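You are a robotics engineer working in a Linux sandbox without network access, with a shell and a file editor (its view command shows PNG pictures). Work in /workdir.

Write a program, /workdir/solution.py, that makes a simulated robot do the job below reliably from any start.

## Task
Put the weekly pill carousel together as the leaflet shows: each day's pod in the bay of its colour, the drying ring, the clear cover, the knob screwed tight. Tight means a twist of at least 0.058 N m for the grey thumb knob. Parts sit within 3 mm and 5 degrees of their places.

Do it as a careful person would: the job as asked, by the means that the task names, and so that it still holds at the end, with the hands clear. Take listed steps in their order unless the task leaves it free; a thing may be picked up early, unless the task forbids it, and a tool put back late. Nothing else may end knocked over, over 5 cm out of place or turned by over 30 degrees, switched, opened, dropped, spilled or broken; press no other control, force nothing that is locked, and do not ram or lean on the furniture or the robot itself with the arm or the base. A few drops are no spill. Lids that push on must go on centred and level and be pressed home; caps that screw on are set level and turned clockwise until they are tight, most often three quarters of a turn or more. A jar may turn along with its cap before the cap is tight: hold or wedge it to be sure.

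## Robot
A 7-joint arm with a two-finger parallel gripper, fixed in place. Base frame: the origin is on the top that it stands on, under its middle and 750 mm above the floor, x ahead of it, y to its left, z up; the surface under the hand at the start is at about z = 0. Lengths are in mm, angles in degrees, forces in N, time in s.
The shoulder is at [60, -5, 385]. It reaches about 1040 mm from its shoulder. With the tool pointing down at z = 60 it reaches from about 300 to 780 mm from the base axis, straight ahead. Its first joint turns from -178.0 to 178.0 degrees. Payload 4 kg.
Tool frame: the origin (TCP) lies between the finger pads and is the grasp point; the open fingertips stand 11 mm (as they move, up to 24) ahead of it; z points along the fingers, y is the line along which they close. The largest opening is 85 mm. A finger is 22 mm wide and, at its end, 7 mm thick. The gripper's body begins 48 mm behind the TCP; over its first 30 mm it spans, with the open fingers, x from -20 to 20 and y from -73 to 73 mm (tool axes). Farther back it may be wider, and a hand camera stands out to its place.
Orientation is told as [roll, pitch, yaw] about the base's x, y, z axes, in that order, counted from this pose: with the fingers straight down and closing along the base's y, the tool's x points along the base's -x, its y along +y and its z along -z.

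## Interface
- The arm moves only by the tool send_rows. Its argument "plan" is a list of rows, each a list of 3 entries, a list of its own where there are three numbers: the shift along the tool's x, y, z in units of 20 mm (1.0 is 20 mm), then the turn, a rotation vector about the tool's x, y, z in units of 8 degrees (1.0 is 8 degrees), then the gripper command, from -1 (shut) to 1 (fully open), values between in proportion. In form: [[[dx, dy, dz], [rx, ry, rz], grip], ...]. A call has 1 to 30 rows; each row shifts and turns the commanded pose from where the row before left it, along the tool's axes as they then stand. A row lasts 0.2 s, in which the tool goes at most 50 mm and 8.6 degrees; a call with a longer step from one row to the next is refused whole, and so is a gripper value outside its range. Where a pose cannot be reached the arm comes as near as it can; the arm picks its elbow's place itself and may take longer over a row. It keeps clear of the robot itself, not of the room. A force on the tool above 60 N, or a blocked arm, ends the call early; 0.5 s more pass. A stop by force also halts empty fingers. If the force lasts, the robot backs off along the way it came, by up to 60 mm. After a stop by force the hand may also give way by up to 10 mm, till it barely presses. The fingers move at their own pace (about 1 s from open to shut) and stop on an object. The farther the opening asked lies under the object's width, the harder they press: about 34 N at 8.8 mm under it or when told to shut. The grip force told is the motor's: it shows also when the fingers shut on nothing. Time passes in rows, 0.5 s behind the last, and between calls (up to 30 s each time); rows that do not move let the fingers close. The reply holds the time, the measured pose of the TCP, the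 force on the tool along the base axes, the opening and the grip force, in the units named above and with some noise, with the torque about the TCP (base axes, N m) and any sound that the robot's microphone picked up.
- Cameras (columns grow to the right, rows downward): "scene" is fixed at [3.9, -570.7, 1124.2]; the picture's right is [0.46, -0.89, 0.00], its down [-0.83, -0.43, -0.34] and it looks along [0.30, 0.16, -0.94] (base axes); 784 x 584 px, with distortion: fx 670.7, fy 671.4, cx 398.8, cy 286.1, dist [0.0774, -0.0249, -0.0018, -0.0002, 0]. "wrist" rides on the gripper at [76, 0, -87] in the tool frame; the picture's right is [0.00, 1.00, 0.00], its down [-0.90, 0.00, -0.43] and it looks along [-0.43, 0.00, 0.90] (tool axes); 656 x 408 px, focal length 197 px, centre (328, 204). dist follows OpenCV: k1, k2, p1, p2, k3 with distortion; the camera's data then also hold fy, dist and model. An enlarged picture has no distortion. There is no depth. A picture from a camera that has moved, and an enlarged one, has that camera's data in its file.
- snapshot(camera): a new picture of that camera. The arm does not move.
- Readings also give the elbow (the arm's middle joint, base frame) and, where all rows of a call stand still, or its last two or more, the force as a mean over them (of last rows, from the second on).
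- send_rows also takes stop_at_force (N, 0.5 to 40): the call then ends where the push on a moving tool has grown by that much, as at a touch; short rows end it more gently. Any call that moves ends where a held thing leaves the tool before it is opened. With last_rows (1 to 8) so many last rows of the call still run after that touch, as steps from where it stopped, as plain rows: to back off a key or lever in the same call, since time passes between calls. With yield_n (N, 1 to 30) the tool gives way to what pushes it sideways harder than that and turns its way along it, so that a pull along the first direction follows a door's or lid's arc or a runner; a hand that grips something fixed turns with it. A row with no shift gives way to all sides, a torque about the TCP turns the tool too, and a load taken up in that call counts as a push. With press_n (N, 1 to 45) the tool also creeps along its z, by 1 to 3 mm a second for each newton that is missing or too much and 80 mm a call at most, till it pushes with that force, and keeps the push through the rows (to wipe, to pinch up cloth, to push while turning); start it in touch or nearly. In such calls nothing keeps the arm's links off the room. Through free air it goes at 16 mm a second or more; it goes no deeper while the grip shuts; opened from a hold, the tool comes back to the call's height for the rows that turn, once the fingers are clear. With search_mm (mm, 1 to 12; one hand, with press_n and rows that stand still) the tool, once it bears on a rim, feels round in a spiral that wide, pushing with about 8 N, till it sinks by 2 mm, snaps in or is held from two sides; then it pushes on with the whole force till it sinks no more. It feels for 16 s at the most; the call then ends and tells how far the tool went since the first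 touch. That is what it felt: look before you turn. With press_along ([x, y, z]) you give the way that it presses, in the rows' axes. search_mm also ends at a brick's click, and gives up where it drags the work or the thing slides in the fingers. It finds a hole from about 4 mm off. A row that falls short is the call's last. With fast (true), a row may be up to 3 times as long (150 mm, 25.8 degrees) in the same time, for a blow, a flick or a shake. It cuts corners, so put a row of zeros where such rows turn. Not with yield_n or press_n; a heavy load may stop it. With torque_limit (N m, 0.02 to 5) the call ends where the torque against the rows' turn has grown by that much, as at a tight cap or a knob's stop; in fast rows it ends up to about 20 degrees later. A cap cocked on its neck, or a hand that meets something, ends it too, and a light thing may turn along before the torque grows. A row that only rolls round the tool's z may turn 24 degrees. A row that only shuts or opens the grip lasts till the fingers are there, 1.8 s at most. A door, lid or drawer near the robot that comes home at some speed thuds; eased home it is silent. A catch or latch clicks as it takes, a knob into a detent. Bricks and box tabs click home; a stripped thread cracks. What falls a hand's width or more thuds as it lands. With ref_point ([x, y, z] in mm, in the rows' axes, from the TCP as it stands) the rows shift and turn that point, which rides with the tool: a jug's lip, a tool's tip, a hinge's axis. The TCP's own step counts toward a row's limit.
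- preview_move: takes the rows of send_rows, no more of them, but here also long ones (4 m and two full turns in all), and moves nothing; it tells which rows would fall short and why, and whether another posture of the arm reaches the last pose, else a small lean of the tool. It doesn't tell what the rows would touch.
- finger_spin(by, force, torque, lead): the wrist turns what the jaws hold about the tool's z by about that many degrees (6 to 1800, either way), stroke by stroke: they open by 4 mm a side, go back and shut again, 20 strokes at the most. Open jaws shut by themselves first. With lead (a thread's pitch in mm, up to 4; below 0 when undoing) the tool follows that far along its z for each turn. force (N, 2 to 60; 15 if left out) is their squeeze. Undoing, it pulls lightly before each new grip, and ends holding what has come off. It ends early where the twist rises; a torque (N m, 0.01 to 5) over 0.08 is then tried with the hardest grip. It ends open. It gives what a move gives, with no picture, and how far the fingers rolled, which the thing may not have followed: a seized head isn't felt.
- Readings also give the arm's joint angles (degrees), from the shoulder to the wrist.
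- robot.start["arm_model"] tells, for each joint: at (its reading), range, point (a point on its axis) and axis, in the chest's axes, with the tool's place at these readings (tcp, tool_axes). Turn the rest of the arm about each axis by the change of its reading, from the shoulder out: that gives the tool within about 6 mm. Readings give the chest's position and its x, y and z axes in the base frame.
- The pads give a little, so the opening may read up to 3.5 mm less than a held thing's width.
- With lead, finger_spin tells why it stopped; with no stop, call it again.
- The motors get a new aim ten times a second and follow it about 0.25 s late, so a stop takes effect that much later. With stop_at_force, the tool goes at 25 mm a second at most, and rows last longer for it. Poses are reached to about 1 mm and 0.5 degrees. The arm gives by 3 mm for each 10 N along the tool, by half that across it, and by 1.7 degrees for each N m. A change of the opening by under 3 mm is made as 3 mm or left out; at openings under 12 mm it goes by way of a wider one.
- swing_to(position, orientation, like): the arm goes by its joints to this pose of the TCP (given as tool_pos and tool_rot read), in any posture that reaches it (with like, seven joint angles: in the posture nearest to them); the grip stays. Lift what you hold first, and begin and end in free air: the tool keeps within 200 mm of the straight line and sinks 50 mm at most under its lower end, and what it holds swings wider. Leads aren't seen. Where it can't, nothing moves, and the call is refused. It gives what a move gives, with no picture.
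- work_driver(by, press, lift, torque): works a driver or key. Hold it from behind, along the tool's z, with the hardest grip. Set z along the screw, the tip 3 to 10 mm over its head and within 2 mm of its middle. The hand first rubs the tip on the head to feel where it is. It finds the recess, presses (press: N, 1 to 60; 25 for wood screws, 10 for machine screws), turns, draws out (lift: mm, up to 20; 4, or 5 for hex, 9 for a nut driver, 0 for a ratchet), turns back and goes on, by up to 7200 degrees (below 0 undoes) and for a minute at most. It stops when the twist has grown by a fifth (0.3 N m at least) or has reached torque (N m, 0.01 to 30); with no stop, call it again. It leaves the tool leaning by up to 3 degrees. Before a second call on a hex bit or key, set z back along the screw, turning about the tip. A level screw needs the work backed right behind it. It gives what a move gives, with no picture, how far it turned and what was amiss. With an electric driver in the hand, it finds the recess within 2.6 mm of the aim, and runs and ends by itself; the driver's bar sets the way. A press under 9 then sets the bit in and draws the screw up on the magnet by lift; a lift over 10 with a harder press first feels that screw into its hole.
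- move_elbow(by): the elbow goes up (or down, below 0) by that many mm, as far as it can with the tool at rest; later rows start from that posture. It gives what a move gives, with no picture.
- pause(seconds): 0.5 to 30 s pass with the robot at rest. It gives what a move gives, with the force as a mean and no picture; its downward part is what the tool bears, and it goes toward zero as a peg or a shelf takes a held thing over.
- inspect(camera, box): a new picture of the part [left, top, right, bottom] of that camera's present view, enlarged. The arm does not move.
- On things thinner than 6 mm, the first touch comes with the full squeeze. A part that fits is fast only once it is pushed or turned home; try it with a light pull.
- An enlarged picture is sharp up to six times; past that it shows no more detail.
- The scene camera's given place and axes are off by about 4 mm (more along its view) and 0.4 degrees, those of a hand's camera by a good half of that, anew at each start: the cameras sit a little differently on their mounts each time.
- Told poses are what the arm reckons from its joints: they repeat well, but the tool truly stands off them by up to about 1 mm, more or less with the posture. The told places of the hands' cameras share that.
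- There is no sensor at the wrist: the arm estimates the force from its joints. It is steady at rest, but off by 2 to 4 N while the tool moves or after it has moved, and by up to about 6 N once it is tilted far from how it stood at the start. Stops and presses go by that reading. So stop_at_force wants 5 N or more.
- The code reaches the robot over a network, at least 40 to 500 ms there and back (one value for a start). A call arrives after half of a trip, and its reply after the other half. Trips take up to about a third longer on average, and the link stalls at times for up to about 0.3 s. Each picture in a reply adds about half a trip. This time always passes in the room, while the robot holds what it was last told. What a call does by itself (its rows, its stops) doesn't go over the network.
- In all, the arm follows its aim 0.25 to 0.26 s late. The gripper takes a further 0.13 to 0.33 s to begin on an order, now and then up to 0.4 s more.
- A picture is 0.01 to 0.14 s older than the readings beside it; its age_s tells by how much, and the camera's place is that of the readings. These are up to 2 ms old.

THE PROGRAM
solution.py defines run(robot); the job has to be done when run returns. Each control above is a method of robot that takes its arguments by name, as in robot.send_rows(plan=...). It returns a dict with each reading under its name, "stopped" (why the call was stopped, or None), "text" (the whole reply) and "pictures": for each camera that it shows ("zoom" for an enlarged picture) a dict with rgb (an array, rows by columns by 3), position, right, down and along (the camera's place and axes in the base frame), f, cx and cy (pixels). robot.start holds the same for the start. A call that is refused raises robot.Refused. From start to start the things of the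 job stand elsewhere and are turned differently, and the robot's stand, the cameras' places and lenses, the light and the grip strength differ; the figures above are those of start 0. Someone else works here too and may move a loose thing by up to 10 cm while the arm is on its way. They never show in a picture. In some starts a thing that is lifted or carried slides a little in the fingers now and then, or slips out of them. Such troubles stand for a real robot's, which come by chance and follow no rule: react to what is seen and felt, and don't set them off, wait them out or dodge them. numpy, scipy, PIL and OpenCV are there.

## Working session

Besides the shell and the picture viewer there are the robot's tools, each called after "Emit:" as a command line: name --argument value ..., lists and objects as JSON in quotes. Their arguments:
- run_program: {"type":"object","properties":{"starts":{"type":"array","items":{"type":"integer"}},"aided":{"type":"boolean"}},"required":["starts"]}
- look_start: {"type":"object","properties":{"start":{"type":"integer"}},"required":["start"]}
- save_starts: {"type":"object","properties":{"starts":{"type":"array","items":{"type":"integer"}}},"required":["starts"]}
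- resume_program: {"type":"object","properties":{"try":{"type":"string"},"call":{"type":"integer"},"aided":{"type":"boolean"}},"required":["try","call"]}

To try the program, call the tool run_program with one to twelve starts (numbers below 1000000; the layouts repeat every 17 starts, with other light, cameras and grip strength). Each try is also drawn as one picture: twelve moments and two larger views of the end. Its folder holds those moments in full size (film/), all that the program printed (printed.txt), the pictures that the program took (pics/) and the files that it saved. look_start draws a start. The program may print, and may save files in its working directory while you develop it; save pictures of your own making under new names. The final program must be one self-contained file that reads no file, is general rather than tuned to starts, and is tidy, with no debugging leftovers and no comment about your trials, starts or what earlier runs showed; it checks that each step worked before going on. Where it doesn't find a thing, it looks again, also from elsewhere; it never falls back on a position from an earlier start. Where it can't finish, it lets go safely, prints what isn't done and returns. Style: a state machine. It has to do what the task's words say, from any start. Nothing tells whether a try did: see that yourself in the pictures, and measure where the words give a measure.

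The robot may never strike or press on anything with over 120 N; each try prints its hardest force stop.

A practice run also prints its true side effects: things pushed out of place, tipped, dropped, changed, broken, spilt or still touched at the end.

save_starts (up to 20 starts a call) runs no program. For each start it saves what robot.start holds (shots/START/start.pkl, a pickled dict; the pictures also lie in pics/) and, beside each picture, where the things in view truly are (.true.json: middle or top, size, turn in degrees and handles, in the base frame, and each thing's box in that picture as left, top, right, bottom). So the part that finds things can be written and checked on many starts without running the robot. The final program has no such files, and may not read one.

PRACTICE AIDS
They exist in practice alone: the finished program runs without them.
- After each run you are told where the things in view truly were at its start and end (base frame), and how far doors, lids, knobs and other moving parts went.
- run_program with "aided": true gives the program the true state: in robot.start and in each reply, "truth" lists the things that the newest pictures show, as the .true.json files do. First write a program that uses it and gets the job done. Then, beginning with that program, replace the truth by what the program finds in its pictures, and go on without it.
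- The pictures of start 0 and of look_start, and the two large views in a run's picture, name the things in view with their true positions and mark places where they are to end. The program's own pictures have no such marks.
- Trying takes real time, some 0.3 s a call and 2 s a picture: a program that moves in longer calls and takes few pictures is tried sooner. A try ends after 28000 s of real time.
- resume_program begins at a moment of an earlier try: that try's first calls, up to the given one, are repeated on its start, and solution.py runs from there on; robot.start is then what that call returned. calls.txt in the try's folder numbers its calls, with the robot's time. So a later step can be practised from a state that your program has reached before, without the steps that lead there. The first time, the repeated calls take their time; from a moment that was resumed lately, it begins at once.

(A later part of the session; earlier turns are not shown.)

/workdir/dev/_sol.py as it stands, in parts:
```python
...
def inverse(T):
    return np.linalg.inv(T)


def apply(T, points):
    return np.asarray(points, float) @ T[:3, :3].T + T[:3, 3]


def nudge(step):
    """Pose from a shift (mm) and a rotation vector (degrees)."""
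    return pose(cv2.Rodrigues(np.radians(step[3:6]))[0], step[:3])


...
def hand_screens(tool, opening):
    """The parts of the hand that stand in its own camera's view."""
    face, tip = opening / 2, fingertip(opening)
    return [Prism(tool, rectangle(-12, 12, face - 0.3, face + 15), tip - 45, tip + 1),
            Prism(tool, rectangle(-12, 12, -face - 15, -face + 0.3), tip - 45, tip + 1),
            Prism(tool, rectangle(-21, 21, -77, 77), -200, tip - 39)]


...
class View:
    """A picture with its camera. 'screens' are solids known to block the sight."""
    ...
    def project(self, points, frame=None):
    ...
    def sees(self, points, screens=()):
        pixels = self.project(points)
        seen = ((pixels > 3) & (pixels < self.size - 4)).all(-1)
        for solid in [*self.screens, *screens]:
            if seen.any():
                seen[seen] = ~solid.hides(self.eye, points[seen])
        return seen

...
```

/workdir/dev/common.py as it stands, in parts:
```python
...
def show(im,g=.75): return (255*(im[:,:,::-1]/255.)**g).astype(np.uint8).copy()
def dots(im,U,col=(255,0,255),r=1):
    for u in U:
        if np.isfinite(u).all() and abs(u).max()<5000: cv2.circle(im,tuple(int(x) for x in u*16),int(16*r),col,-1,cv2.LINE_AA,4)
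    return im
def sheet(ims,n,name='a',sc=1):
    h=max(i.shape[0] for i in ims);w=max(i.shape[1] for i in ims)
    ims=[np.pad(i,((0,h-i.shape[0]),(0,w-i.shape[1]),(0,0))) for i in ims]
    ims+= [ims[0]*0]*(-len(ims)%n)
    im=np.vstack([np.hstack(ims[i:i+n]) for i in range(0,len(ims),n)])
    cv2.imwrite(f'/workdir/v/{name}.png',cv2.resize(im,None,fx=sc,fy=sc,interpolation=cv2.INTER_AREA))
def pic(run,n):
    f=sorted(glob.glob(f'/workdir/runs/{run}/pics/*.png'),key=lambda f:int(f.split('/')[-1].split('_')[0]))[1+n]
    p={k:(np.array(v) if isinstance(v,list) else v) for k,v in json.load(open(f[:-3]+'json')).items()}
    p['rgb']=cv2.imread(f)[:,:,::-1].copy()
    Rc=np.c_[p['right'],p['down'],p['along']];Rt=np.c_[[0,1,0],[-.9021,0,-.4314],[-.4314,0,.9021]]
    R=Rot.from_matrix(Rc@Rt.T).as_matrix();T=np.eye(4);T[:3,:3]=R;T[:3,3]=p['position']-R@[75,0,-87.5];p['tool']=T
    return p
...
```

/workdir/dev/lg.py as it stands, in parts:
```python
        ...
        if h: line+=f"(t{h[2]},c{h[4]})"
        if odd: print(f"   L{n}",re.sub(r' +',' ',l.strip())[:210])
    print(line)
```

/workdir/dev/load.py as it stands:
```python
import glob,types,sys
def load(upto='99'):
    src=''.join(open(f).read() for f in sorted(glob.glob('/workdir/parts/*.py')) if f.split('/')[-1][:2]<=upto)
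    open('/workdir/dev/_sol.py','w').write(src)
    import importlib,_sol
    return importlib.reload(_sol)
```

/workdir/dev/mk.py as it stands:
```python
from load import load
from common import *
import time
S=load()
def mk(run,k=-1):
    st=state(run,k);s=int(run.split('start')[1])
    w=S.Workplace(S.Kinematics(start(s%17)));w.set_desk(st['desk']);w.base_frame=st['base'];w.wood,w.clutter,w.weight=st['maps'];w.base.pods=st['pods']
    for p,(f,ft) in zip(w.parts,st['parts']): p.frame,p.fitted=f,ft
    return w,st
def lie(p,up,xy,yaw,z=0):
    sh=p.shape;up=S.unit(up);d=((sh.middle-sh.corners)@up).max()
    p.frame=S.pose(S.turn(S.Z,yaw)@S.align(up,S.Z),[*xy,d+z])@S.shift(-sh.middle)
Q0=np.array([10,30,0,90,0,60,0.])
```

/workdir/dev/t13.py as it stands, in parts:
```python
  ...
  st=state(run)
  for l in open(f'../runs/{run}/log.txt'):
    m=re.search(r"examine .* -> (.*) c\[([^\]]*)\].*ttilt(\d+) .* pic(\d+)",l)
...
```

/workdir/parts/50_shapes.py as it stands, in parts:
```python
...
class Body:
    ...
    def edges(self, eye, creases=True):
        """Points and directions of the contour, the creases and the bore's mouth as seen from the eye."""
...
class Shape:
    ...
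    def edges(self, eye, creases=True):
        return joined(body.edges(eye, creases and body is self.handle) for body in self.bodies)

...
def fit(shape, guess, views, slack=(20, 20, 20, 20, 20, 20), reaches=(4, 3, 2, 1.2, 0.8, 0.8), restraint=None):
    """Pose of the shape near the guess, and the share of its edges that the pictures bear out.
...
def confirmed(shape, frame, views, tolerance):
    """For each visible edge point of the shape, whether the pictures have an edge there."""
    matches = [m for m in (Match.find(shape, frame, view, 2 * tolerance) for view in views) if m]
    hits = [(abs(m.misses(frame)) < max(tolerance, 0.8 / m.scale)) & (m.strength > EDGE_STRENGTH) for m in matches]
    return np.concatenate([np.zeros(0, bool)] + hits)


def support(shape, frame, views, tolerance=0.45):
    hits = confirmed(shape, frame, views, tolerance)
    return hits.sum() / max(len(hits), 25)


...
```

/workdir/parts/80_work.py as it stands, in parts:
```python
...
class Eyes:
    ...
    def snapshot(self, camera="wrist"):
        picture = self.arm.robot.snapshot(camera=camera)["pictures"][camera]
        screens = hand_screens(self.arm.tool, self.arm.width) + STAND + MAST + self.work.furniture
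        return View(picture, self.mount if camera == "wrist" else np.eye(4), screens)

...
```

```bash
cd /workdir; python3 dev/lg.py $(ls runs | grep ^013)
```

```text
== 013_start42
L1 0s cpu0 #0 : FIND_DESK FIND_BASE FIND_PARTS 
L23 69s cpu18 #44 Wednesday': m a(t15,c29) g c l i k 
L48 119s cpu23 #84 Tuesday's : m a(t0,c0) g c l i k 
   L85 in_hand True c[467.5 356.1 81.3] yaw-116 tilt3.1 ERR[0.5 0.1 2.3] tyaw-116.0 ttilt4 hold[-0. 4. 42.5] 2.8 q0.98/1 pic89
L72 157s cpu27 #122 Monday's p: m a(t0,c0) g c l i k 
L96 198s cpu32 #161 Sunday's p: m a(t15,c57) g c l i k 
L120 241s cpu36 #200 Saturday's: m a(t0,c0) g c l i k 
L145 282s cpu43 #240 Friday's p: m a(t30,c35) g c SET_ASIDE m a(t0,c1) g c l i k 
L183 363s cpu54 #301 Thursday's: m a(t0,c27) g c l i k 
L207 405s cpu59 #340 the drying: m a(t0,c3) g c l i k 
   L251 base None q0.62/2 pic238 true[491.0, 401.0]-25.0
   L252 in_place None q0.00/0 pic238 [492.0, 401.0, 48.0] 0
   L254 examine [501.8 328.8 25. ] -> the cover c[498.3 367.7 75.2] yaw-2 tilt58.2 ERR[ 6.3 -33.3 27.2] tyaw22.0 ttilt0 0.75 q0.75/13 pic240
   L255 examine [415.9 363. 25. ] -> the cover c[442.7 386.5 47.3] yaw-9 tilt33.8 ERR[-49.3 -14.5 -0.7] tyaw22.0 ttilt0 0.66 q0.77/13 pic241
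   L256 examine [533.9 380.7 25. ] -> the cover c[539.6 426.9 67.4] yaw10 tilt74.1 ERR[47.6 25.9 19.4] tyaw22.0 ttilt0 0.79 q0.79/13 pic242
   L262 examine [499.9 360.8 25. ] -> the cover c[506.5 336.2 28. ] yaw-4 tilt17.5 ERR[ 14.5 -64.8 -20. ] tyaw22.0 ttilt0 0.64 q0.83/13 pic249
   L263 examine [528. 394.7 25. ] -> the cover c[552.5 378. 64.7] yaw0 tilt15.2 ERR[ 60.5 -23. 16.7] tyaw22.0 ttilt0 0.67 q0.81/13 pic250
   L283 base None q0.59/2 pic266 true[491.0, 401.0]-25.0
   L284 in_place None q0.00/0 pic266 [491.0, 400.0, 48.0] 0
   L291 examine [532. 422.7 25. ] -> the cover c[485.7 413.8 71.9] yaw-3 tilt15.6 ERR[-5.3 13.8 23.9] tyaw27.0 ttilt0 0.69 q0.76/13 pic274
   L310 base (array([490.9, 400.4, 0.4]), -25.3) q0.66/2 pic289 true[491.0, 401.0]-25.0
L231 444s cpu63 #378 the cover: m a(t15,c19) g c l i k m a(t0,c2) g c l i k m a(t0,c2) g c l i k 
   L328 base (array([490.8, 400.2, 0.5]), -25.7) q0.66/2 pic306 true[491.0, 401.0]-25.0
   L330 base (array([490.8, 400.2, 0.3]), -25.7) q0.67/2 pic309 true[491.0, 401.0]-25.0
   L332 #525 send_rows {'stop_at_force': 8.0} pos[490.8, 400.4, 104.0] F[-0.9, -0.3, 3.0] M[-0.03, -0.06, 0.01] w29.6 STOP stopped in row 7: the force on the tool changed by as much as was asked; the commanded pose now
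L314 589s cpu107 #498 the knob: m a(t0,c10) g c l i TIGHTEN
== 013_start46
   L6 base None q0.18/4 pic12 true[436.0, 342.0]19.0
   L7 base None q0.20/4 pic14 true[436.0, 342.0]19.0
   L8 base None q0.21/4 pic16 true[436.0, 342.0]19.0
   L9 calibrate False [0. 0. 0.] [0. 0. 0.]/10 white[100. 100. 100.]
L1 0s cpu0 #0 : FIND_DESK FIND_BASE FIND_BASE FIND_PARTS 
L29 82s cpu19 #56 Wednesday': m a(t15,c22) g c l i k 
L53 128s cpu24 #95 Tuesday's : m a(t0,c1) g c l i k 
   L90 in_hand True c[451.9 293.6 77.7] yaw-71 tilt4.7 ERR[ 0.9 -0.4 -3.3] tyaw-71.0 ttilt4 hold[-0.7 -8.2 43. ] 30.8 q0.73/2 pic97
   L94 in_hand True c[451.1 294.6 74.2] yaw-71 tilt1.1 ERR[-0.9 -0.4 1.2] tyaw-71.0 ttilt5 hold[-0.6 -7.8 38.4] 35.6 q0.70/2 pic103
   L96 in_hand True c[453. 295.9 76.6] yaw-71 tilt5.1 ERR[ 0. -0.1 2.6] tyaw-71.0 ttilt6 hold[ 0.2 -7.4 37.7] 30.6 q0.72/2 pic106
L77 166s cpu28 #133 Monday's p: m a(t30,c52) g c l i k 
   L119 #205 swing_to {'position': [484.59838138374636, 329.3058907325072, 157.78274964480846]} pos[251.1, 353.7, 110.6] F[1.1, -0.5, 2.9] M[0.01, -0.05, -0.24] w41.9 STOP the held thing left the tool; the commanded po
   L120 TRAVEL FAILED to [484.6 329.3 107.8] [41.6 58.7 -0.2 70.1 7.9 64.4 24.7]
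L107 227s cpu34 #186 Sunday's p: m a(t15,c23) g c LOST m FIND_AGAIN m a(t15,c22) g c l i k 
L149 307s cpu47 #249 Saturday's: m a(t15,c22) g c l i k 
L173 354s cpu53 #288 Friday's p: m a(t15,c22) g c l i k 
L197 400s cpu58 #327 Thursday's: m a(t0,c34) g c l i k 
L221 446s cpu62 #365 the drying: m a(t15,c25) g c l i k 
   L257 #423 swing_to {'position': [460.5960408404287, 357.73305044170695, 172.62500357292015]} pos[616.5, 329.7, 145.4] F[0.3, -0.9, 1.5] M[-0.09, -0.01, 0.14] w28.1 STOP the held thing left the tool; the commanded po
   L258 TRAVEL FAILED to [430.8 331.1 132.6] [ 25. 47.4 -1.8 132.7 36.4 -43.3 1.9]
   L264 examine [410.4 335. 25. ] -> the cover c[436.7 342.3 26.9] yaw-15 tilt0.7 ERR[-185.3 23.3 -1.1] tyaw148.0 ttilt4 0.69 q0.74/13 pic252
   L286 base None q0.59/2 pic273 true[436.0, 342.0]19.0
   L287 in_place None q0.00/0 pic273 [436.0, 342.0, 48.0] 0
   L315 base (array([435.7, 341.5, 0. ]), 19.1) q0.66/2 pic298 true[436.0, 342.0]19.0
L245 490s cpu69 #404 the cover: m a(t44,c57) g c LOST m FIND_AGAIN m a(t0,c3) g c l i k m a(t0,c2) g c l i k 
   L333 base None q0.60/2 pic315 true[436.0, 342.0]19.0
   L335 base None q0.59/2 pic317 true[436.0, 342.0]19.0
   L336 base None q0.56/2 pic319 true[436.0, 342.0]19.0
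   L337 base (array([436. , 342.8, -0.3]), 20.0) q0.66/2 pic321 true[436.0, 342.0]19.0
   L342 base None q0.56/2 pic326 true[436.0, 342.0]19.0
   L344 base None q0.57/2 pic328 true[436.0, 342.0]19.0
   L350 base None q0.60/2 pic335 true[436.0, 342.0]19.0
   L352 base None q0.61/2 pic337 true[436.0, 342.0]19.0
   L358 base None q0.59/2 pic344 true[436.0, 342.0]19.0
   L360 base None q0.56/2 pic346 true[436.0, 342.0]19.0
   L366 base None q0.62/2 pic353 true[436.0, 342.0]19.0
   L368 base None q0.61/2 pic355 true[436.0, 342.0]19.0
   L374 base None q0.60/2 pic362 true[436.0, 342.0]19.0
   L376 base None q0.58/2 pic364 true[436.0, 342.0]19.0
   L382 base (array([436. , 342.2, 0.4]), 18.6) q0.65/2 pic371 true[436.0, 342.0]19.0
   L384 base (array([435.9, 342.1, 0.2]), 18.5) q0.67/2 pic374 true[436.0, 342.0]19.0
   L386 #615 send_rows {'stop_at_force': 8.0} pos[435.9, 342.2, 107.6] F[0.8, -1.3, 2.7] M[0.12, 0.01, 0.12] w29.7 STOP stopped in row 7: the force on the tool changed by as much as was asked; the commanded pose now li
L319 636s cpu103 #513 the knob: m a(t0,c7) g c l RECOVER_BASE c l RECOVER_BASE c l RECOVER_BASE c l RECOVER_BASE c l RECOVER_BASE c l RECOVER_BASE c l i TIGHTEN
== 013_start52
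L1 0s cpu0 #0 : FIND_DESK FIND_BASE FIND_PARTS 
L29 98s cpu27 #61 Wednesday': m a(t0,c1) g c l i k 
L57 162s cpu33 #108 Tuesday's : m a(t15,c21) g c l i k 
L81 210s cpu38 #146 Monday's p: m a(t0,c59) g c l i k 
   L117 confirm True q0.59/1 pic126
L108 268s cpu45 #188 Sunday's p: m a(t0,c1) g c l i k 
L132 318s cpu50 #227 Saturday's: m a(t15,c24) g c l i k 
   L168 REFUSED swing_to it found no way there; nothing moved
   L169 TRAVEL FAILED to [479.9 401.4 104.7] [57.9 56.4 -1.9 85.1 46.6 45.9 59.7]
   L170 REFUSED swing_to it found no way there; nothing moved
   L171 TRAVEL FAILED to [479.9 401.4 104.7] [71.5 57.7 22. 85.8 19.2 37.5 79.2]
   L172 REFUSED swing_to it found no way there; nothing moved
   L173 TRAVEL FAILED to [479.9 401.4 104.7] [ 58. 56.3 -1.9 85.2 -133.4 -45.9 -120.4]
L156 371s cpu57 #266 Friday's p: m a(t30,c37) g c l i k 
L186 428s cpu63 #309 Thursday's: m a(t15,c86) g c l i k 
L210 478s cpu68 #348 the drying: m a(t0,c3) g c l i k 
   L248 base None q0.13/2 pic241 true[395.0, 365.0]2.0
   L250 base None q0.10/2 pic243 true[395.0, 365.0]2.0
   L262 base None q0.59/2 pic254 true[395.0, 365.0]2.0
   L263 in_place None q0.00/0 pic254 [396.0, 366.0, 48.0] 0
   L293 base None q0.56/2 pic281 true[395.0, 365.0]2.0
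   L294 in_place None q0.00/0 pic281 [395.0, 366.0, 48.0] 0
   L321 base None q0.60/2 pic305 true[395.0, 365.0]2.0
   L322 in_place None q0.00/0 pic305 [395.0, 366.0, 48.0] 0
   L348 base (array([394.6, 364.8, 0.2]), 2.0) q0.70/2 pic330 true[395.0, 365.0]2.0
L234 524s cpu74 #387 the cover: m a(t30,c37) g c l RECOVER_BASE c l i k m a(t0,c2) g c l i k m a(t0,c2) g c l i k m a(t0,c2) g c l i k 
   L369 #581 send_rows {'stop_at_force': 8.0} pos[394.9, 366.1, 101.7] F[-1.2, -1.2, 2.3] M[0.14, -0.27, -0.04] w29.6 STOP stopped in row 7: the force on the tool changed by as much as was asked; the commanded pose now
L351 748s cpu138 #554 the knob: m a(t0,c25) g c l i TIGHTEN
== 013_start8
L1 0s cpu0 #0 : FIND_DESK FIND_BASE FIND_PARTS 
L23 116s cpu22 #61 Wednesday': m a(t15,c30) g c l i k 
L47 173s cpu27 #100 Tuesday's : m a(t0,c2) g c l i k 
L71 225s cpu32 #138 Monday's p: m a(t0,c4) g c l i k 
L95 284s cpu37 #177 Sunday's p: m a(t15,c57) g c l i k 
L119 344s cpu43 #216 Saturday's: m a(t0,c0) g c l i k 
   L156 #275 send_rows {'stop_at_force': 8.0} pos[393.9, 254.0, 29.7] F[-1.2, 2.0, 2.2] M[-0.38, -0.28, 0.07] w59.3 STOP stopped in row 13: the force on the tool changed by as much as was asked; the commanded pose now 
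L143 400s cpu49 #255 Friday's p: m a(t30,c36) g c SET_ASIDE m a(t0,c2) g c l i k 
L181 508s cpu65 #316 Thursday's: m a(t0,c28) g c l i k 
L207 568s cpu70 #359 the drying: m a(t0,c3) g c l i k 
   L251 base None q0.55/2 pic246 true[491.0, 401.0]-25.0
   L252 in_place None q0.00/0 pic246 [491.0, 401.0, 48.0] 0
   L283 base None q0.55/2 pic274 true[491.0, 401.0]-25.0
   L284 in_place None q0.00/0 pic274 [491.0, 401.0, 48.0] 0
   L315 base (array([490.6, 400.5, 0.9]), -25.3) q0.68/2 pic302 true[491.0, 401.0]-25.0
   L316 base None q0.61/2 pic305 true[491.0, 401.0]-25.0
   L317 in_place None q0.00/0 pic305 [491.0, 401.0, 48.0] 0
   L345 base (array([490.6, 400.3, 0.9]), -25.4) q0.65/2 pic330 true[491.0, 401.0]-25.0
   L346 base (array([490. , 400.8, 1.3]), -25.5) q0.62/2 pic333 true[491.0, 401.0]-25.0
L231 619s cpu76 #397 the cover: m a(t15,c19) g c l i k m a(t0,c2) g c l i k m a(t0,c2) g c l i k m a(t0,c2) g c l i k 
   L363 base None q0.44/2 pic347 true[491.0, 401.0]-25.0
   L365 base None q0.51/2 pic349 true[491.0, 401.0]-25.0
   L366 base (array([490.1, 400.5, 1.5]), -25.3) q0.65/2 pic351 true[491.0, 401.0]-25.0
   L371 base None q0.47/2 pic356 true[491.0, 401.0]-25.0
   L373 base None q0.49/2 pic358 true[491.0, 401.0]-25.0
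   L374 base None q0.60/2 pic360 true[491.0, 401.0]-25.0
   L375 base None q0.20/2 pic362 true[491.0, 401.0]-25.0
   L376 base None q0.00/2 pic364 true[491.0, 401.0]-25.0
   L377 base (array([488.2, 399.6, 0. ]), -25.1) q0.64/2 pic366 true[491.0, 401.0]-25.0
   L382 base None q0.60/2 pic371 true[491.0, 401.0]-25.0
   L384 base None q0.41/2 pic373 true[491.0, 401.0]-25.0
   L385 base None q0.54/2 pic375 true[491.0, 401.0]-25.0
   L386 base None q0.00/2 pic377 true[491.0, 401.0]-25.0
   L387 base None q0.00/2 pic379 true[491.0, 401.0]-25.0
   L393 base (array([490.2, 400.7, 1.4]), -25.1) q0.66/2 pic386 true[491.0, 401.0]-25.0
   L395 base None q0.56/2 pic389 true[491.0, 401.0]-25.0
   L397 base None q0.49/2 pic391 true[491.0, 401.0]-25.0
   L398 base None q0.55/2 pic393 true[491.0, 401.0]-25.0
   L399 base None q0.00/2 pic395 true[491.0, 401.0]-25.0
   L400 base None q0.00/2 pic397 true[491.0, 401.0]-25.0
   L406 base None q0.57/2 pic404 true[491.0, 401.0]-25.0
   L408 base None q0.42/2 pic406 true[491.0, 401.0]-25.0
   L409 base None q0.57/2 pic408 true[491.0, 401.0]-25.0
   L410 base None q0.00/2 pic410 true[491.0, 401.0]-25.0
   L411 base None q0.00/2 pic412 true[491.0, 401.0]-25.0
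   L417 base None q0.58/2 pic419 true[491.0, 401.0]-25.0
   L419 base None q0.49/2 pic421 true[491.0, 401.0]-25.0
   L420 base None q0.53/2 pic423 true[491.0, 401.0]-25.0
   L421 base None q0.00/2 pic425 true[491.0, 401.0]-25.0
   L422 base None q0.00/2 pic427 true[491.0, 401.0]-25.0
   L423 base (array([488.1, 399.8, 0. ]), -24.5) q0.68/2 pic429 true[491.0, 401.0]-25.0
   L428 base None q0.61/2 pic434 true[491.0, 401.0]-25.0
   L430 base None q0.50/2 pic436 true[491.0, 401.0]-25.0
   L431 base None q0.56/2 pic438 true[491.0, 401.0]-25.0
   L432 base None q0.00/2 pic440 true[491.0, 401.0]-25.0
   L433 base None q0.00/2 pic442 true[491.0, 401.0]-25.0
   L434 base (array([488. , 399.8, 0. ]), -24.5) q0.64/2 pic444 true[491.0, 401.0]-25.0
   L439 base None q0.59/2 pic449 true[491.0, 401.0]-25.0
   L441 base None q0.45/2 pic451 true[491.0, 401.0]-25.0
   L442 base None q0.51/2 pic453 true[491.0, 401.0]-25.0
   L443 base None q0.00/2 pic455 true[491.0, 401.0]-25.0
   L444 base None q0.00/2 pic457 true[491.0, 401.0]-25.0
   L450 base None q0.62/2 pic464 true[491.0, 401.0]-25.0
   L452 base None q0.50/2 pic466 true[491.0, 401.0]-25.0
   L453 base None q0.55/2 pic468 true[491.0, 401.0]-25.0
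   L454 base None q0.00/2 pic470 true[491.0, 401.0]-25.0
   L455 base None q0.00/2 pic472 true[491.0, 401.0]-25.0
   L461 base (array([490.3, 400.7, 1.5]), -25.1) q0.64/2 pic479 true[491.0, 401.0]-25.0
   L463 base None q0.59/2 pic482 true[491.0, 401.0]-25.0
   L465 base None q0.46/2 pic484 true[491.0, 401.0]-25.0
   L466 base None q0.50/2 pic486 true[491.0, 401.0]-25.0
   L467 base None q0.00/2 pic488 true[491.0, 401.0]-25.0
   L468 base None q0.00/2 pic490 true[491.0, 401.0]-25.0
   L474 base None q0.55/2 pic497 true[491.0, 401.0]-25.0
   L476 base None q0.42/2 pic499 true[491.0, 401.0]-25.0
   L477 base None q0.54/2 pic501 true[491.0, 401.0]-25.0
   L478 base None q0.00/2 pic503 true[491.0, 401.0]-25.0
   L479 base None q0.00/2 pic505 true[491.0, 401.0]-25.0
   L485 base None q0.60/2 pic512 true[491.0, 401.0]-25.0
   L487 base None q0.40/2 pic514 true[491.0, 401.0]-25.0
   L488 base None q0.53/2 pic516 true[491.0, 401.0]-25.0
   L489 base None q0.00/2 pic518 true[491.0, 401.0]-25.0
   L490 base None q0.00/2 pic520 true[491.0, 401.0]-25.0
   L493 #834 send_rows {'stop_at_force': 8.0} pos[791.1, 271.1, 39.5] F[-2.0, -0.7, 3.3] M[-0.08, -0.28, -0.19] w30.0 STOP stopped in row 30: the force on the tool changed by as much as was asked; the commanded pose no
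L349 883s cpu155 #566 the knob: m a(t0,c8) g c l RECOVER_BASE c l RECOVER_BASE c l RECOVER_BASE c l RECOVER_BASE c l RECOVER_BASE c l RECOVER_BASE c l RECOVER_BASE c l RECOVER_BASE c l RECOVER_BASE c l RECOVER_BASE c l RECOVER_BASE c l RECOVER_BASE GIVE_UP
```

```bash
cd /workdir/dev; sed -i 's/        if odd: print/        if odd and (cnt:=globals().get("cnt",0)*(last==cur)+1)>0 and [last:=cur] and cnt<9: print/' lg.py; cat > t14.py <<'E'
from mk import *
ims=[]
for run,ns in (('013_start8',(246,330,347,351)),('013_start46',(315,)),('013_start52',(254,))):
  w,st=mk(run)
  for n in ns:
    p=pic(run,n);v=S.View(p,st['mount'],S.hand_screens(p['tool'],30 if n in(347,351,315) else 85))
    f,q=S.fit(w.base,w.base_frame,[v],(20,20,1,.1,.1,10),(2,2,1.5,1,1))
    P=S.apply(f,w.base.edges(S.apply(S.inverse(f),v.eye))[0]);P=P[v.sees(P)];h=S.confirmed(w.base,f,[v],.45);U=v.project(P)
    ims.append(dots(dots(show(p['rgb']),U[h],(0,255,0)),U[~h]))
sheet(ims,2)
E
python3 t14.py
```

```text
(no output)
```

View /workdir/v/a.png

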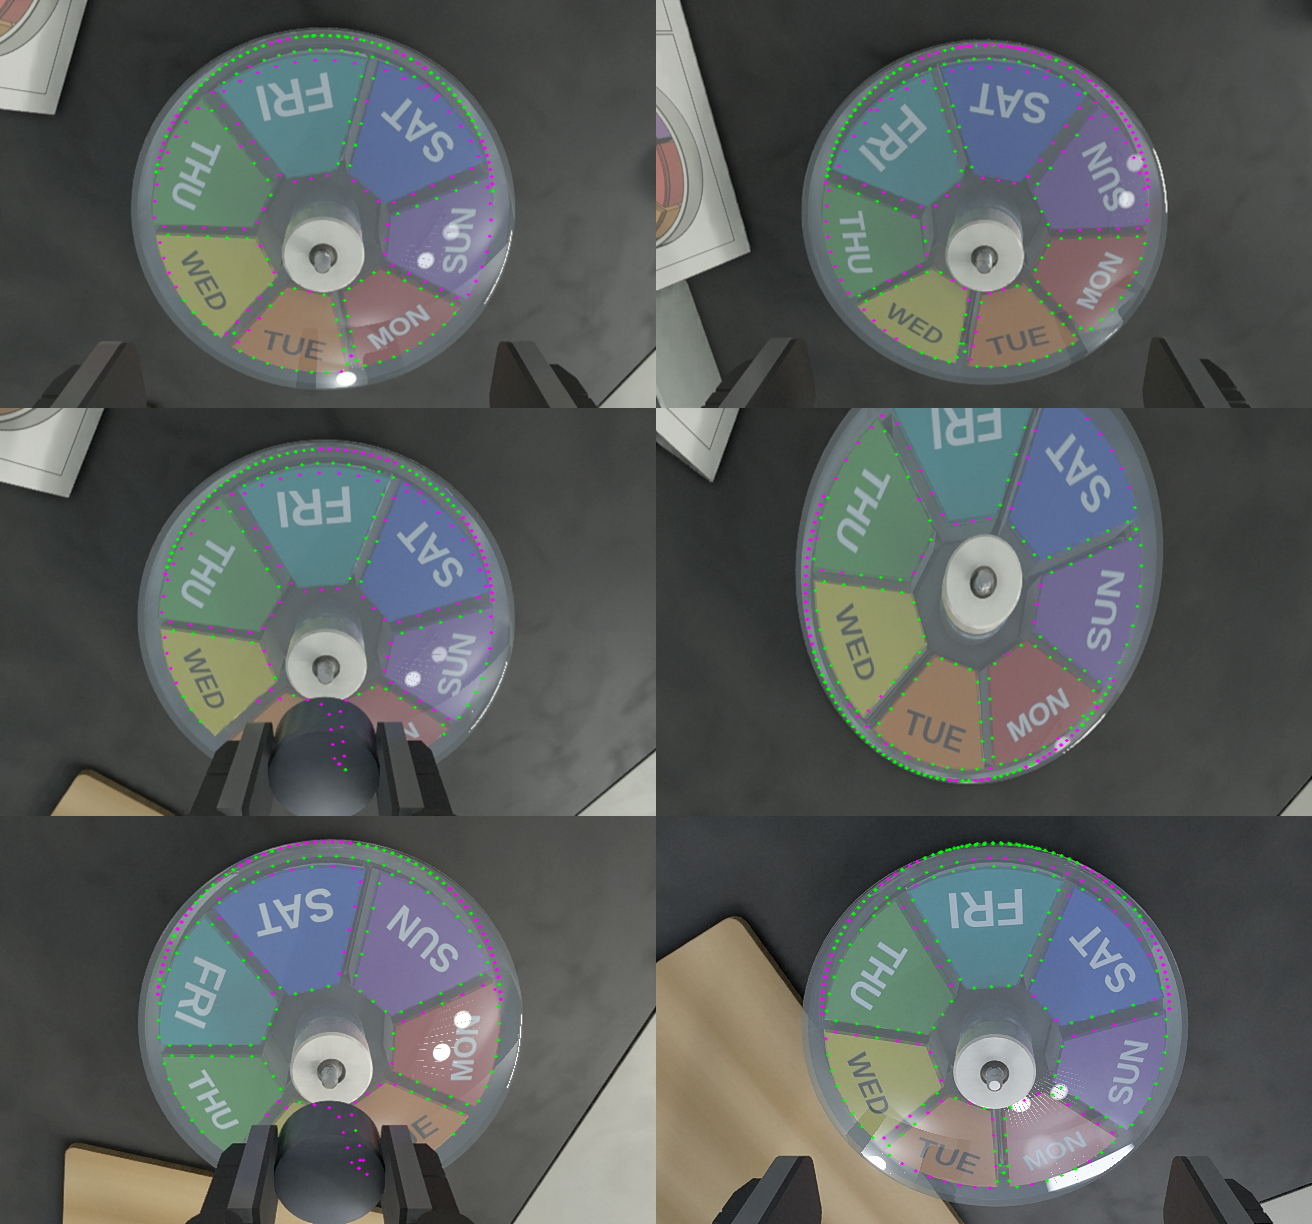

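```bash
cd /workdir/dev; cat > t15.py <<'E'
from mk import *
import re
for run in ('013_start8','013_start46','013_start52','013_start42'):
  w,st=mk(run);L=open(f'../runs/{run}/log.txt').read();L=L[L.index('line_up the cover'):]
  ns=[int(x) for x in re.findall(r"    base .* pic(\d+)",L)][:26];out=[];lip=w.base.lip
  for n in ns:
    p=pic(run,n);v=S.View(p,st['mount'],S.hand_screens(p['tool'],30));r=[n]
    for l in (lip,(lip[0][:1],lip[1][:1])):
      w.base.lip=l
      f,q=S.fit(w.base,w.base_frame,[v],(20,20,1,.1,.1,10),(2,2,1.5,1,1))
      g,_=S.fit(w.base,w.base_frame@S.nudge([9,5,0,0,0,10]),[v],(20,20,1,.1,.1,10),(2,2,1.5,1,1))
      r+=[q,S.support(w.base,f,[v],1.0),S.support(w.base,g,[v],1.0)]
    out.append(r)
  out=np.array(out);print(run);print(out[np.argsort(out[:,2])][[0,1,2,3,4,6,8]]);print('max false',out[:,[3,6]].max(0))
E
python3 t15.py
```

```text
013_start8
[[364.     0.     0.     0.     0.     0.     0.  ]
 [362.     0.4    0.44   0.2    0.4    0.44   0.2 ]
 [358.     0.28   0.45   0.32   0.28   0.44   0.33]
 [373.     0.27   0.46   0.29   0.26   0.47   0.28]
 [349.     0.36   0.5    0.29   0.34   0.5    0.29]
 [356.     0.45   0.6    0.26   0.46   0.58   0.33]
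 [330.     0.39   0.63   0.31   0.61   0.79   0.32]]
max false [0.43 0.46]
013_start46
[[315.     0.55   0.67   0.31   0.5    0.68   0.34]
 [346.     0.55   0.68   0.34   0.55   0.67   0.33]
 [328.     0.57   0.68   0.31   0.57   0.68   0.31]
 [337.     0.62   0.69   0.34   0.61   0.68   0.35]
 [317.     0.59   0.69   0.34   0.59   0.69   0.35]
 [364.     0.58   0.71   0.34   0.59   0.7    0.35]
 [335.     0.57   0.74   0.31   0.52   0.75   0.37]]
max false [0.65 0.68]
013_start52
[[254.     0.61   0.74   0.45   0.62   0.75   0.44]
 [281.     0.59   0.76   0.39   0.58   0.78   0.41]
 [344.     0.73   0.79   0.34   0.73   0.78   0.37]
 [330.     0.7    0.8    0.34   0.71   0.83   0.33]
 [305.     0.58   0.8    0.54   0.6    0.79   0.59]
 [241.     0.69   0.81   0.4    0.7    0.83   0.37]
 [249.     0.78   0.93   0.4    0.78   0.95   0.41]]
max false [0.54 0.59]
013_start42
[[306.     0.65   0.71   0.57   0.64   0.75   0.58]
 [309.     0.63   0.73   0.57   0.67   0.79   0.55]
 [266.     0.58   0.76   0.55   0.57   0.74   0.53]
 [289.     0.66   0.78   0.58   0.66   0.79   0.56]
 [238.     0.58   0.85   0.45   0.62   0.83   0.45]
 [264.     0.8    0.93   0.5    0.79   0.92   0.5 ]
 [284.     0.82   0.95   0.48   0.8    0.95   0.53]]
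max false [0.59 0.58]
```

```bash
cd /workdir; cat > solution.py <<'E'
def run(robot):
    def tr():
        r=robot.snapshot(camera='wrist')
        print([(t['name'][-5:],t['centre'],t['yaw'],t['tilt']) for t in r['truth'] if t['name'] in('grey thumb knob','pill carousel base','clear cover')])
    tr()
    for i in range(4):
        r=robot.finger_spin(by=360,force=15,torque=0.07,lead=1.5);print(r['text'][:330].replace('\n',' | ') if i else r['text']);tr()
E
```

```text
(no output)
```

Emit:
resume_program --try "013_start46" --call 615 --aided true

```text
start 46: the program ran to its end; ended at 845 s after 9 calls; force stops 0; side effects: none; picture: runs/014_start46/film.png
truly, at the start (base frame, mm): pill carousel base middle [474.0, 394.0, 40.0], turned 19.0 degrees; monday pod middle [242.0, 515.0, 17.0], turned -49.0 degrees; tuesday pod middle [527.0, 244.0, 17.0], turned -167.0 degrees; wednesday pod middle [646.0, 154.0, 17.0], turned -25.0 degrees; thursday pod middle [99.0, 432.0, 23.0], turned -119.0 degrees; friday pod middle [370.0, 94.0, 17.0], turned 87.0 degrees; saturday pod middle [319.0, 218.0, 26.0], turned -73.0 degrees; sunday pod middle [175.0, 325.0, 26.0], turned -57.0 degrees; drying ring middle [649.0, 360.0, 17.0], turned -100.0 degrees; clear cover middle [901.0, 209.0, 29.0], turned 111.0 degrees; grey thumb knob middle [746.0, 159.0, 18.0], turned -120.0 degrees; clear tape middle [64.0, 296.0, 9.0]; upper organiser drawer middle [248.0, 660.0, 67.0], slid to 0.0 (shut 0.0, open 130.0); pod board middle [224.0, 326.0, 5.0], turned 3.0 degrees; white plastic pouch middle [-2.0, 296.0, 6.0]; lower organiser drawer middle [248.0, 659.0, 17.0], slid to 1.5 (shut 0.0, open 130.0)
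truly, at the end (base frame, mm): pill carousel base middle [436.0, 342.0, 40.0], turned 19.0 degrees; monday pod middle [452.0, 295.0, 31.0], turned -71.0 degrees; tuesday pod middle [409.0, 300.0, 31.0], turned -122.0 degrees; wednesday pod middle [386.0, 337.0, 31.0], turned -174.0 degrees; thursday pod middle [400.0, 378.0, 31.0], turned 134.0 degrees; friday pod middle [441.0, 392.0, 31.0], turned 83.0 degrees; saturday pod middle [477.0, 369.0, 31.0], turned 32.0 degrees; sunday pod middle [483.0, 325.0, 31.0], turned -19.0 degrees; drying ring middle [435.0, 341.0, 37.0], turned -91.0 degrees; clear cover middle [436.0, 342.0, 48.0], turned 135.0 degrees; grey thumb knob middle [436.0, 342.0, 82.0], turned -11.0 degrees; pod board middle [224.0, 326.0, 5.0], turned 3.0 degrees; desk organiser middle [330.0, 663.0, 55.0], turned 0.0 degrees; cover board middle [777.0, 291.0, 5.0], turned 5.0 degrees; carousel leaflet middle [687.0, 620.0, 134.0], turned -1.0 degrees; upper organiser drawer middle [248.0, 660.0, 67.0], slid to 0.0 (shut 0.0, open 130.0)
truly, parts that move: upper organiser drawer slides from 0 (shut) to 130 (open) mm: 0 at the start, 0 to 0 on the way, 0 at the end; lower organiser drawer slides from 0 (shut) to 130 (open) mm: 1.5 at the start, 1.5 to 1.5 on the way, 1.5 at the end; binder clip jaw turns from 0 (shut) to 40 (open) degrees: -0 at the start, -0 to -0 on the way, -0 at the end
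[(' base', [436.0, 342.0, 40.0], 19.0, 0), ('cover', [436.0, 342.0, 48.0], 136.0, 0), (' knob', [436.0, 342.0, 86.0], -11.0, 0)]
clock: 746.5
tool_pos: [436.1, 342.6, 107.2]
tool_rot: [-0.1, 2.0, 49.2]
contact_force: [0.3, -0.6, 2.2]
mean force: [0.23, -0.6, 2.39]
torque: [0.04, -0.04, 0.13]
width: 44.6
finger_force: 0.0
joint angles: [65.3, 54.7, 39.5, 92.3, -41.4, 50.7, -140.3]
elbow: [211.2, 311.0, 625.0]
chest position: [-0.0, 0.1, 384.9]
chest axes: [[1.0, 0.0, 0.0], [0.0, 1.0, 0.0], [0.0, 0.0, 1.0]]
fingers rolled: 360.0
strokes: 3
[(' base', [436.0, 342.0, 40.0], 19.0, 0), ('cover', [436.0, 342.0, 48.0], 136.0, 0), (' knob', [436.0, 342.0, 85.0], -11.0, 0)]
clock: 778.8 | tool_pos: [436.9, 342.8, 106.6] | tool_rot: [0.9, 2.4, 49.1] | contact_force: [0.3, -0.4, 2.8] | mean force: [0.65, -0.45, 2.89] | torque: [0.02, -0.03, -0.03] | width: 44.6 | finger_force: 0.1 | joint angles: [63.7, 54.5, 37.7, 91.3, -40.2, 51.3, -141.1] | elbow: [219.0, 305.9, 626.1] | chest position: [-0.0, 0.1, 384.9] | chest axes:
[(' base', [436.0, 342.0, 40.0], 19.0, 0), ('cover', [436.0, 342.0, 48.0], 136.0, 0), (' knob', [436.0, 342.0, 84.0], -11.0, 0)]
clock: 811.6 | tool_pos: [437.2, 342.8, 106.2] | tool_rot: [1.6, 2.1, 48.5] | contact_force: [0.2, -0.1, 1.5] | mean force: [0.42, -0.53, 1.75] | torque: [-0.11, 0.02, -0.16] | width: 44.6 | finger_force: 0.0 | joint angles: [62.5, 54.1, 36.4, 91.6, -40.1, 50.7, -141.3] | elbow: [224.0, 301.0, 629.0] | chest position: [-0.0, 0.1, 384.9] | chest axes:
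[(' base', [436.0, 342.0, 40.0], 19.0, 0), ('cover', [436.0, 342.0, 48.0], 135.0, 0), (' knob', [436.0, 342.0, 83.0], -11.0, 0)]
clock: 844.4 | tool_pos: [436.7, 342.3, 106.1] | tool_rot: [2.3, 1.9, 48.1] | contact_force: [0.3, 0.0, 2.2] | mean force: [0.4, -0.02, 2.34] | torque: [-0.05, -0.02, 0.06] | width: 44.6 | finger_force: 0.2 | joint angles: [61.7, 53.8, 35.5, 91.9, -40.2, 50.4, -141.2] | elbow: [227.9, 297.9, 631.0] | chest position: [-0.0, 0.1, 384.9] | chest axes: [
[(' base', [436.0, 342.0, 40.0], 19.0, 0), ('cover', [436.0, 342.0, 48.0], 135.0, 0), (' knob', [436.0, 342.0, 82.0], -11.0, 0)]
```

```bash
cd /workdir; tail -3 runs/014_start46/calls.txt; cat > solution.py <<'E'
def run(robot):
    def tr():
        r=robot.snapshot(camera='wrist')
        print([(t['name'][-5:],t['centre'],t['yaw'],t['tilt']) for t in r['truth'] if t['name'] in('grey thumb knob','pill carousel base','clear cover')])
    for by,tq in ((1800,.07),(720,.07),(120,.07),(60,.1)):
        r=robot.finger_spin(by=by,force=15,torque=tq,lead=1.0);print(r['clock'],r['tool_pos'],r['tool_rot'],r['stopped'],r['text'].split('chest axes')[1].split('\n')[1:]);tr()
    print([k for k in r])
E
```

```text
622 811.7 s snapshot
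623 844.4 s finger_spin
624 844.5 s snapshot
```

Emit:
resume_program --try "013_start46" --call 615 --aided true

```text
start 46: the program ran to its end; ended at 881 s after 8 calls; force stops 0; side effects: none; picture: runs/015_start46/film.png
truly, at the start (base frame, mm): pill carousel base middle [474.0, 394.0, 40.0], turned 19.0 degrees; monday pod middle [242.0, 515.0, 17.0], turned -49.0 degrees; tuesday pod middle [527.0, 244.0, 17.0], turned -167.0 degrees; wednesday pod middle [646.0, 154.0, 17.0], turned -25.0 degrees; thursday pod middle [99.0, 432.0, 23.0], turned -119.0 degrees; friday pod middle [370.0, 94.0, 17.0], turned 87.0 degrees; saturday pod middle [319.0, 218.0, 26.0], turned -73.0 degrees; sunday pod middle [175.0, 325.0, 26.0], turned -57.0 degrees; drying ring middle [649.0, 360.0, 17.0], turned -100.0 degrees; clear cover middle [901.0, 209.0, 29.0], turned 111.0 degrees; grey thumb knob middle [746.0, 159.0, 18.0], turned -120.0 degrees; clear tape middle [64.0, 296.0, 9.0]; upper organiser drawer middle [248.0, 660.0, 67.0], slid to 0.0 (shut 0.0, open 130.0); pod board middle [224.0, 326.0, 5.0], turned 3.0 degrees; white plastic pouch middle [-2.0, 296.0, 6.0]; lower organiser drawer middle [248.0, 659.0, 17.0], slid to 1.5 (shut 0.0, open 130.0)
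truly, at the end (base frame, mm): pill carousel base middle [436.0, 342.0, 40.0], turned 19.0 degrees; monday pod middle [452.0, 295.0, 31.0], turned -71.0 degrees; tuesday pod middle [409.0, 300.0, 31.0], turned -122.0 degrees; wednesday pod middle [386.0, 337.0, 31.0], turned -173.0 degrees; thursday pod middle [401.0, 378.0, 31.0], turned 134.0 degrees; friday pod middle [442.0, 392.0, 31.0], turned 83.0 degrees; saturday pod middle [477.0, 369.0, 31.0], turned 32.0 degrees; sunday pod middle [483.0, 325.0, 31.0], turned -19.0 degrees; drying ring middle [435.0, 341.0, 37.0], turned -91.0 degrees; clear cover middle [436.0, 342.0, 48.0], turned 135.0 degrees; grey thumb knob middle [436.0, 342.0, 81.0], turned -41.0 degrees; pod board middle [224.0, 326.0, 5.0], turned 3.0 degrees; desk organiser middle [330.0, 663.0, 55.0], turned 0.0 degrees; cover board middle [777.0, 291.0, 5.0], turned 5.0 degrees; carousel leaflet middle [687.0, 620.0, 134.0], turned -1.0 degrees; upper organiser drawer middle [248.0, 660.0, 67.0], slid to 0.0 (shut 0.0, open 130.0)
truly, parts that move: upper organiser drawer slides from 0 (shut) to 130 (open) mm: 0 at the start, 0 to 0 on the way, 0 at the end; lower organiser drawer slides from 0 (shut) to 130 (open) mm: 1.5 at the start, 1.5 to 1.5 on the way, 1.5 at the end
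789.8 [435.5, 342.3, 106.4] [-1.0, 1.8, 18.9] None ['fingers rolled: 930.0', 'strokes: 6']
[(' base', [436.0, 342.0, 40.0], 19.0, 0), ('cover', [436.0, 342.0, 48.0], 136.0, 0), (' knob', [436.0, 342.0, 83.0], 139.0, 0)]
850.1 [436.4, 342.1, 105.4] [0.3, 1.9, 18.6] None ['fingers rolled: 720.0', 'strokes: 5']
[(' base', [436.0, 342.0, 40.0], 19.0, 0), ('cover', [436.0, 342.0, 48.0], 135.0, 0), (' knob', [436.0, 342.0, 81.0], 140.0, 0)]
866.9 [436.0, 342.1, 105.5] [0.1, 1.9, 18.5] None ['fingers rolled: 120.0', 'strokes: 2']
[(' base', [436.0, 342.0, 40.0], 19.0, 0), ('cover', [436.0, 342.0, 48.0], 135.0, 0), (' knob', [436.0, 342.0, 81.0], 19.0, 0)]
881.0 [436.3, 342.1, 105.7] [0.1, 1.9, 19.6] None ['fingers rolled: 60.0', 'strokes: 1']
[(' base', [436.0, 342.0, 40.0], 19.0, 0), ('cover', [436.0, 342.0, 48.0], 135.0, 0), (' knob', [436.0, 342.0, 81.0], -41.0, 0)]
['stopped', 'text', 'clock', 'tool_pos', 'tool_rot', 'contact_force', 'mean force', 'torque', 'width', 'finger_force', 'joint angles', 'elbow', 'chest position', 'chest axes', 'fingers rolled', 'strokes', 'truth', 'pictures']
```

```bash
cd /workdir; sed -i 's/((1800,.07),(720,.07),(120,.07),(60,.1))/((900,.07),(900,.07),(900,.07),(120,.07),(60,.1),(60,.15))/; /print(\[k for/d' solution.py
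```

```text
(no output)
```

Emit:
resume_program --try "013_start46" --call 615 --aided true

```text
start 46: the program ran to its end; ended at 944 s after 12 calls; force stops 0; side effects: none; picture: runs/016_start46/film.png
truly, at the start (base frame, mm): pill carousel base middle [474.0, 394.0, 40.0], turned 19.0 degrees; monday pod middle [242.0, 515.0, 17.0], turned -49.0 degrees; tuesday pod middle [527.0, 244.0, 17.0], turned -167.0 degrees; wednesday pod middle [646.0, 154.0, 17.0], turned -25.0 degrees; thursday pod middle [99.0, 432.0, 23.0], turned -119.0 degrees; friday pod middle [370.0, 94.0, 17.0], turned 87.0 degrees; saturday pod middle [319.0, 218.0, 26.0], turned -73.0 degrees; sunday pod middle [175.0, 325.0, 26.0], turned -57.0 degrees; drying ring middle [649.0, 360.0, 17.0], turned -100.0 degrees; clear cover middle [901.0, 209.0, 29.0], turned 111.0 degrees; grey thumb knob middle [746.0, 159.0, 18.0], turned -120.0 degrees; clear tape middle [64.0, 296.0, 9.0]; upper organiser drawer middle [248.0, 660.0, 67.0], slid to 0.0 (shut 0.0, open 130.0); pod board middle [224.0, 326.0, 5.0], turned 3.0 degrees; white plastic pouch middle [-2.0, 296.0, 6.0]; lower organiser drawer middle [248.0, 659.0, 17.0], slid to 1.5 (shut 0.0, open 130.0)
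truly, at the end (base frame, mm): pill carousel base middle [435.0, 342.0, 40.0], turned 19.0 degrees; monday pod middle [452.0, 295.0, 31.0], turned -71.0 degrees; tuesday pod middle [408.0, 300.0, 31.0], turned -122.0 degrees; wednesday pod middle [385.0, 338.0, 31.0], turned -174.0 degrees; thursday pod middle [401.0, 378.0, 31.0], turned 133.0 degrees; friday pod middle [442.0, 392.0, 31.0], turned 83.0 degrees; saturday pod middle [477.0, 368.0, 31.0], turned 31.0 degrees; sunday pod middle [482.0, 325.0, 31.0], turned -20.0 degrees; drying ring middle [435.0, 341.0, 37.0], turned -92.0 degrees; clear cover middle [436.0, 342.0, 48.0], turned 135.0 degrees; grey thumb knob middle [435.0, 342.0, 80.0], turned -22.0 degrees; pod board middle [224.0, 326.0, 5.0], turned 3.0 degrees; desk organiser middle [330.0, 663.0, 55.0], turned 0.0 degrees; cover board middle [777.0, 291.0, 5.0], turned 5.0 degrees; carousel leaflet middle [687.0, 620.0, 134.0], turned -1.0 degrees; upper organiser drawer middle [248.0, 660.0, 67.0], slid to 0.0 (shut 0.0, open 130.0)
truly, parts that move: upper organiser drawer slides from 0 (shut) to 130 (open) mm: 0 at the start, 0 to 0 on the way, 0 at the end; lower organiser drawer slides from 0 (shut) to 130 (open) mm: 1.5 at the start, 1.5 to 1.5 on the way, 1.5 at the end
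788.9 [435.7, 342.1, 106.5] [0.2, 2.6, 48.9] None ['fingers rolled: 900.0', 'strokes: 6']
[(' base', [436.0, 342.0, 40.0], 19.0, 0), ('cover', [436.0, 342.0, 48.0], 136.0, 0), (' knob', [436.0, 342.0, 83.0], 169.0, 0)]
850.9 [435.4, 342.3, 106.1] [-1.1, 2.3, 18.6] None ['fingers rolled: 750.0', 'strokes: 5']
[(' base', [436.0, 342.0, 40.0], 19.0, 0), ('cover', [436.0, 342.0, 48.0], 135.0, 0), (' knob', [436.0, 342.0, 81.0], 140.0, 0)]
907.2 [436.3, 342.1, 106.1] [2.2, 1.4, 103.2] the twist at the wrist rose to the torque asked for ['fingers rolled: 502.0', 'strokes: 5', 'stopped: the twist at the wrist rose to the torque asked for']
[(' base', [436.0, 342.0, 40.0], 19.0, 0), ('cover', [436.0, 342.0, 48.0], 135.0, 0), (' knob', [436.0, 342.0, 80.0], -14.0, 0)]
918.8 [436.3, 342.2, 106.3] [2.2, 1.4, 101.9] the twist at the wrist rose to the torque asked for ['fingers rolled: 1.0', 'strokes: 2', 'stopped: the twist at the wrist rose to the torque asked for']
[(' base', [436.0, 342.0, 40.0], 19.0, 0), ('cover', [436.0, 342.0, 48.0], 135.0, 0), (' knob', [436.0, 342.0, 80.0], -16.0, 0)]
931.2 [436.3, 342.3, 106.3] [2.2, 1.5, 100.9] the twist at the wrist rose to the torque asked for ['fingers rolled: 0.0', 'strokes: 2', 'stopped: the twist at the wrist rose to the torque asked for']
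[(' base', [436.0, 342.0, 40.0], 19.0, 0), ('cover', [436.0, 342.0, 48.0], 135.0, 0), (' knob', [436.0, 342.0, 80.0], -19.0, 0)]
943.6 [436.1, 342.3, 106.3] [2.1, 1.5, 100.5] the twist at the wrist rose to the torque asked for ['fingers rolled: 0.0', 'strokes: 2', 'stopped: the twist at the wrist rose to the torque asked for']
[(' base', [435.0, 342.0, 40.0], 19.0, 0), ('cover', [436.0, 342.0, 48.0], 135.0, 0), (' knob', [435.0, 342.0, 80.0], -22.0, 0)]
```

```bash
cd /workdir; sed -i 's/((900,.07),(900,.07),(900,.07),(120,.07),(60,.1),(60,.15))/((30,.2),(30,.25),(30,.3),(30,.4),(30,.6),(30,1.))/' solution.py; tail -1 runs/016_start46/calls.txt
```

```text
627 943.7 s snapshot
```

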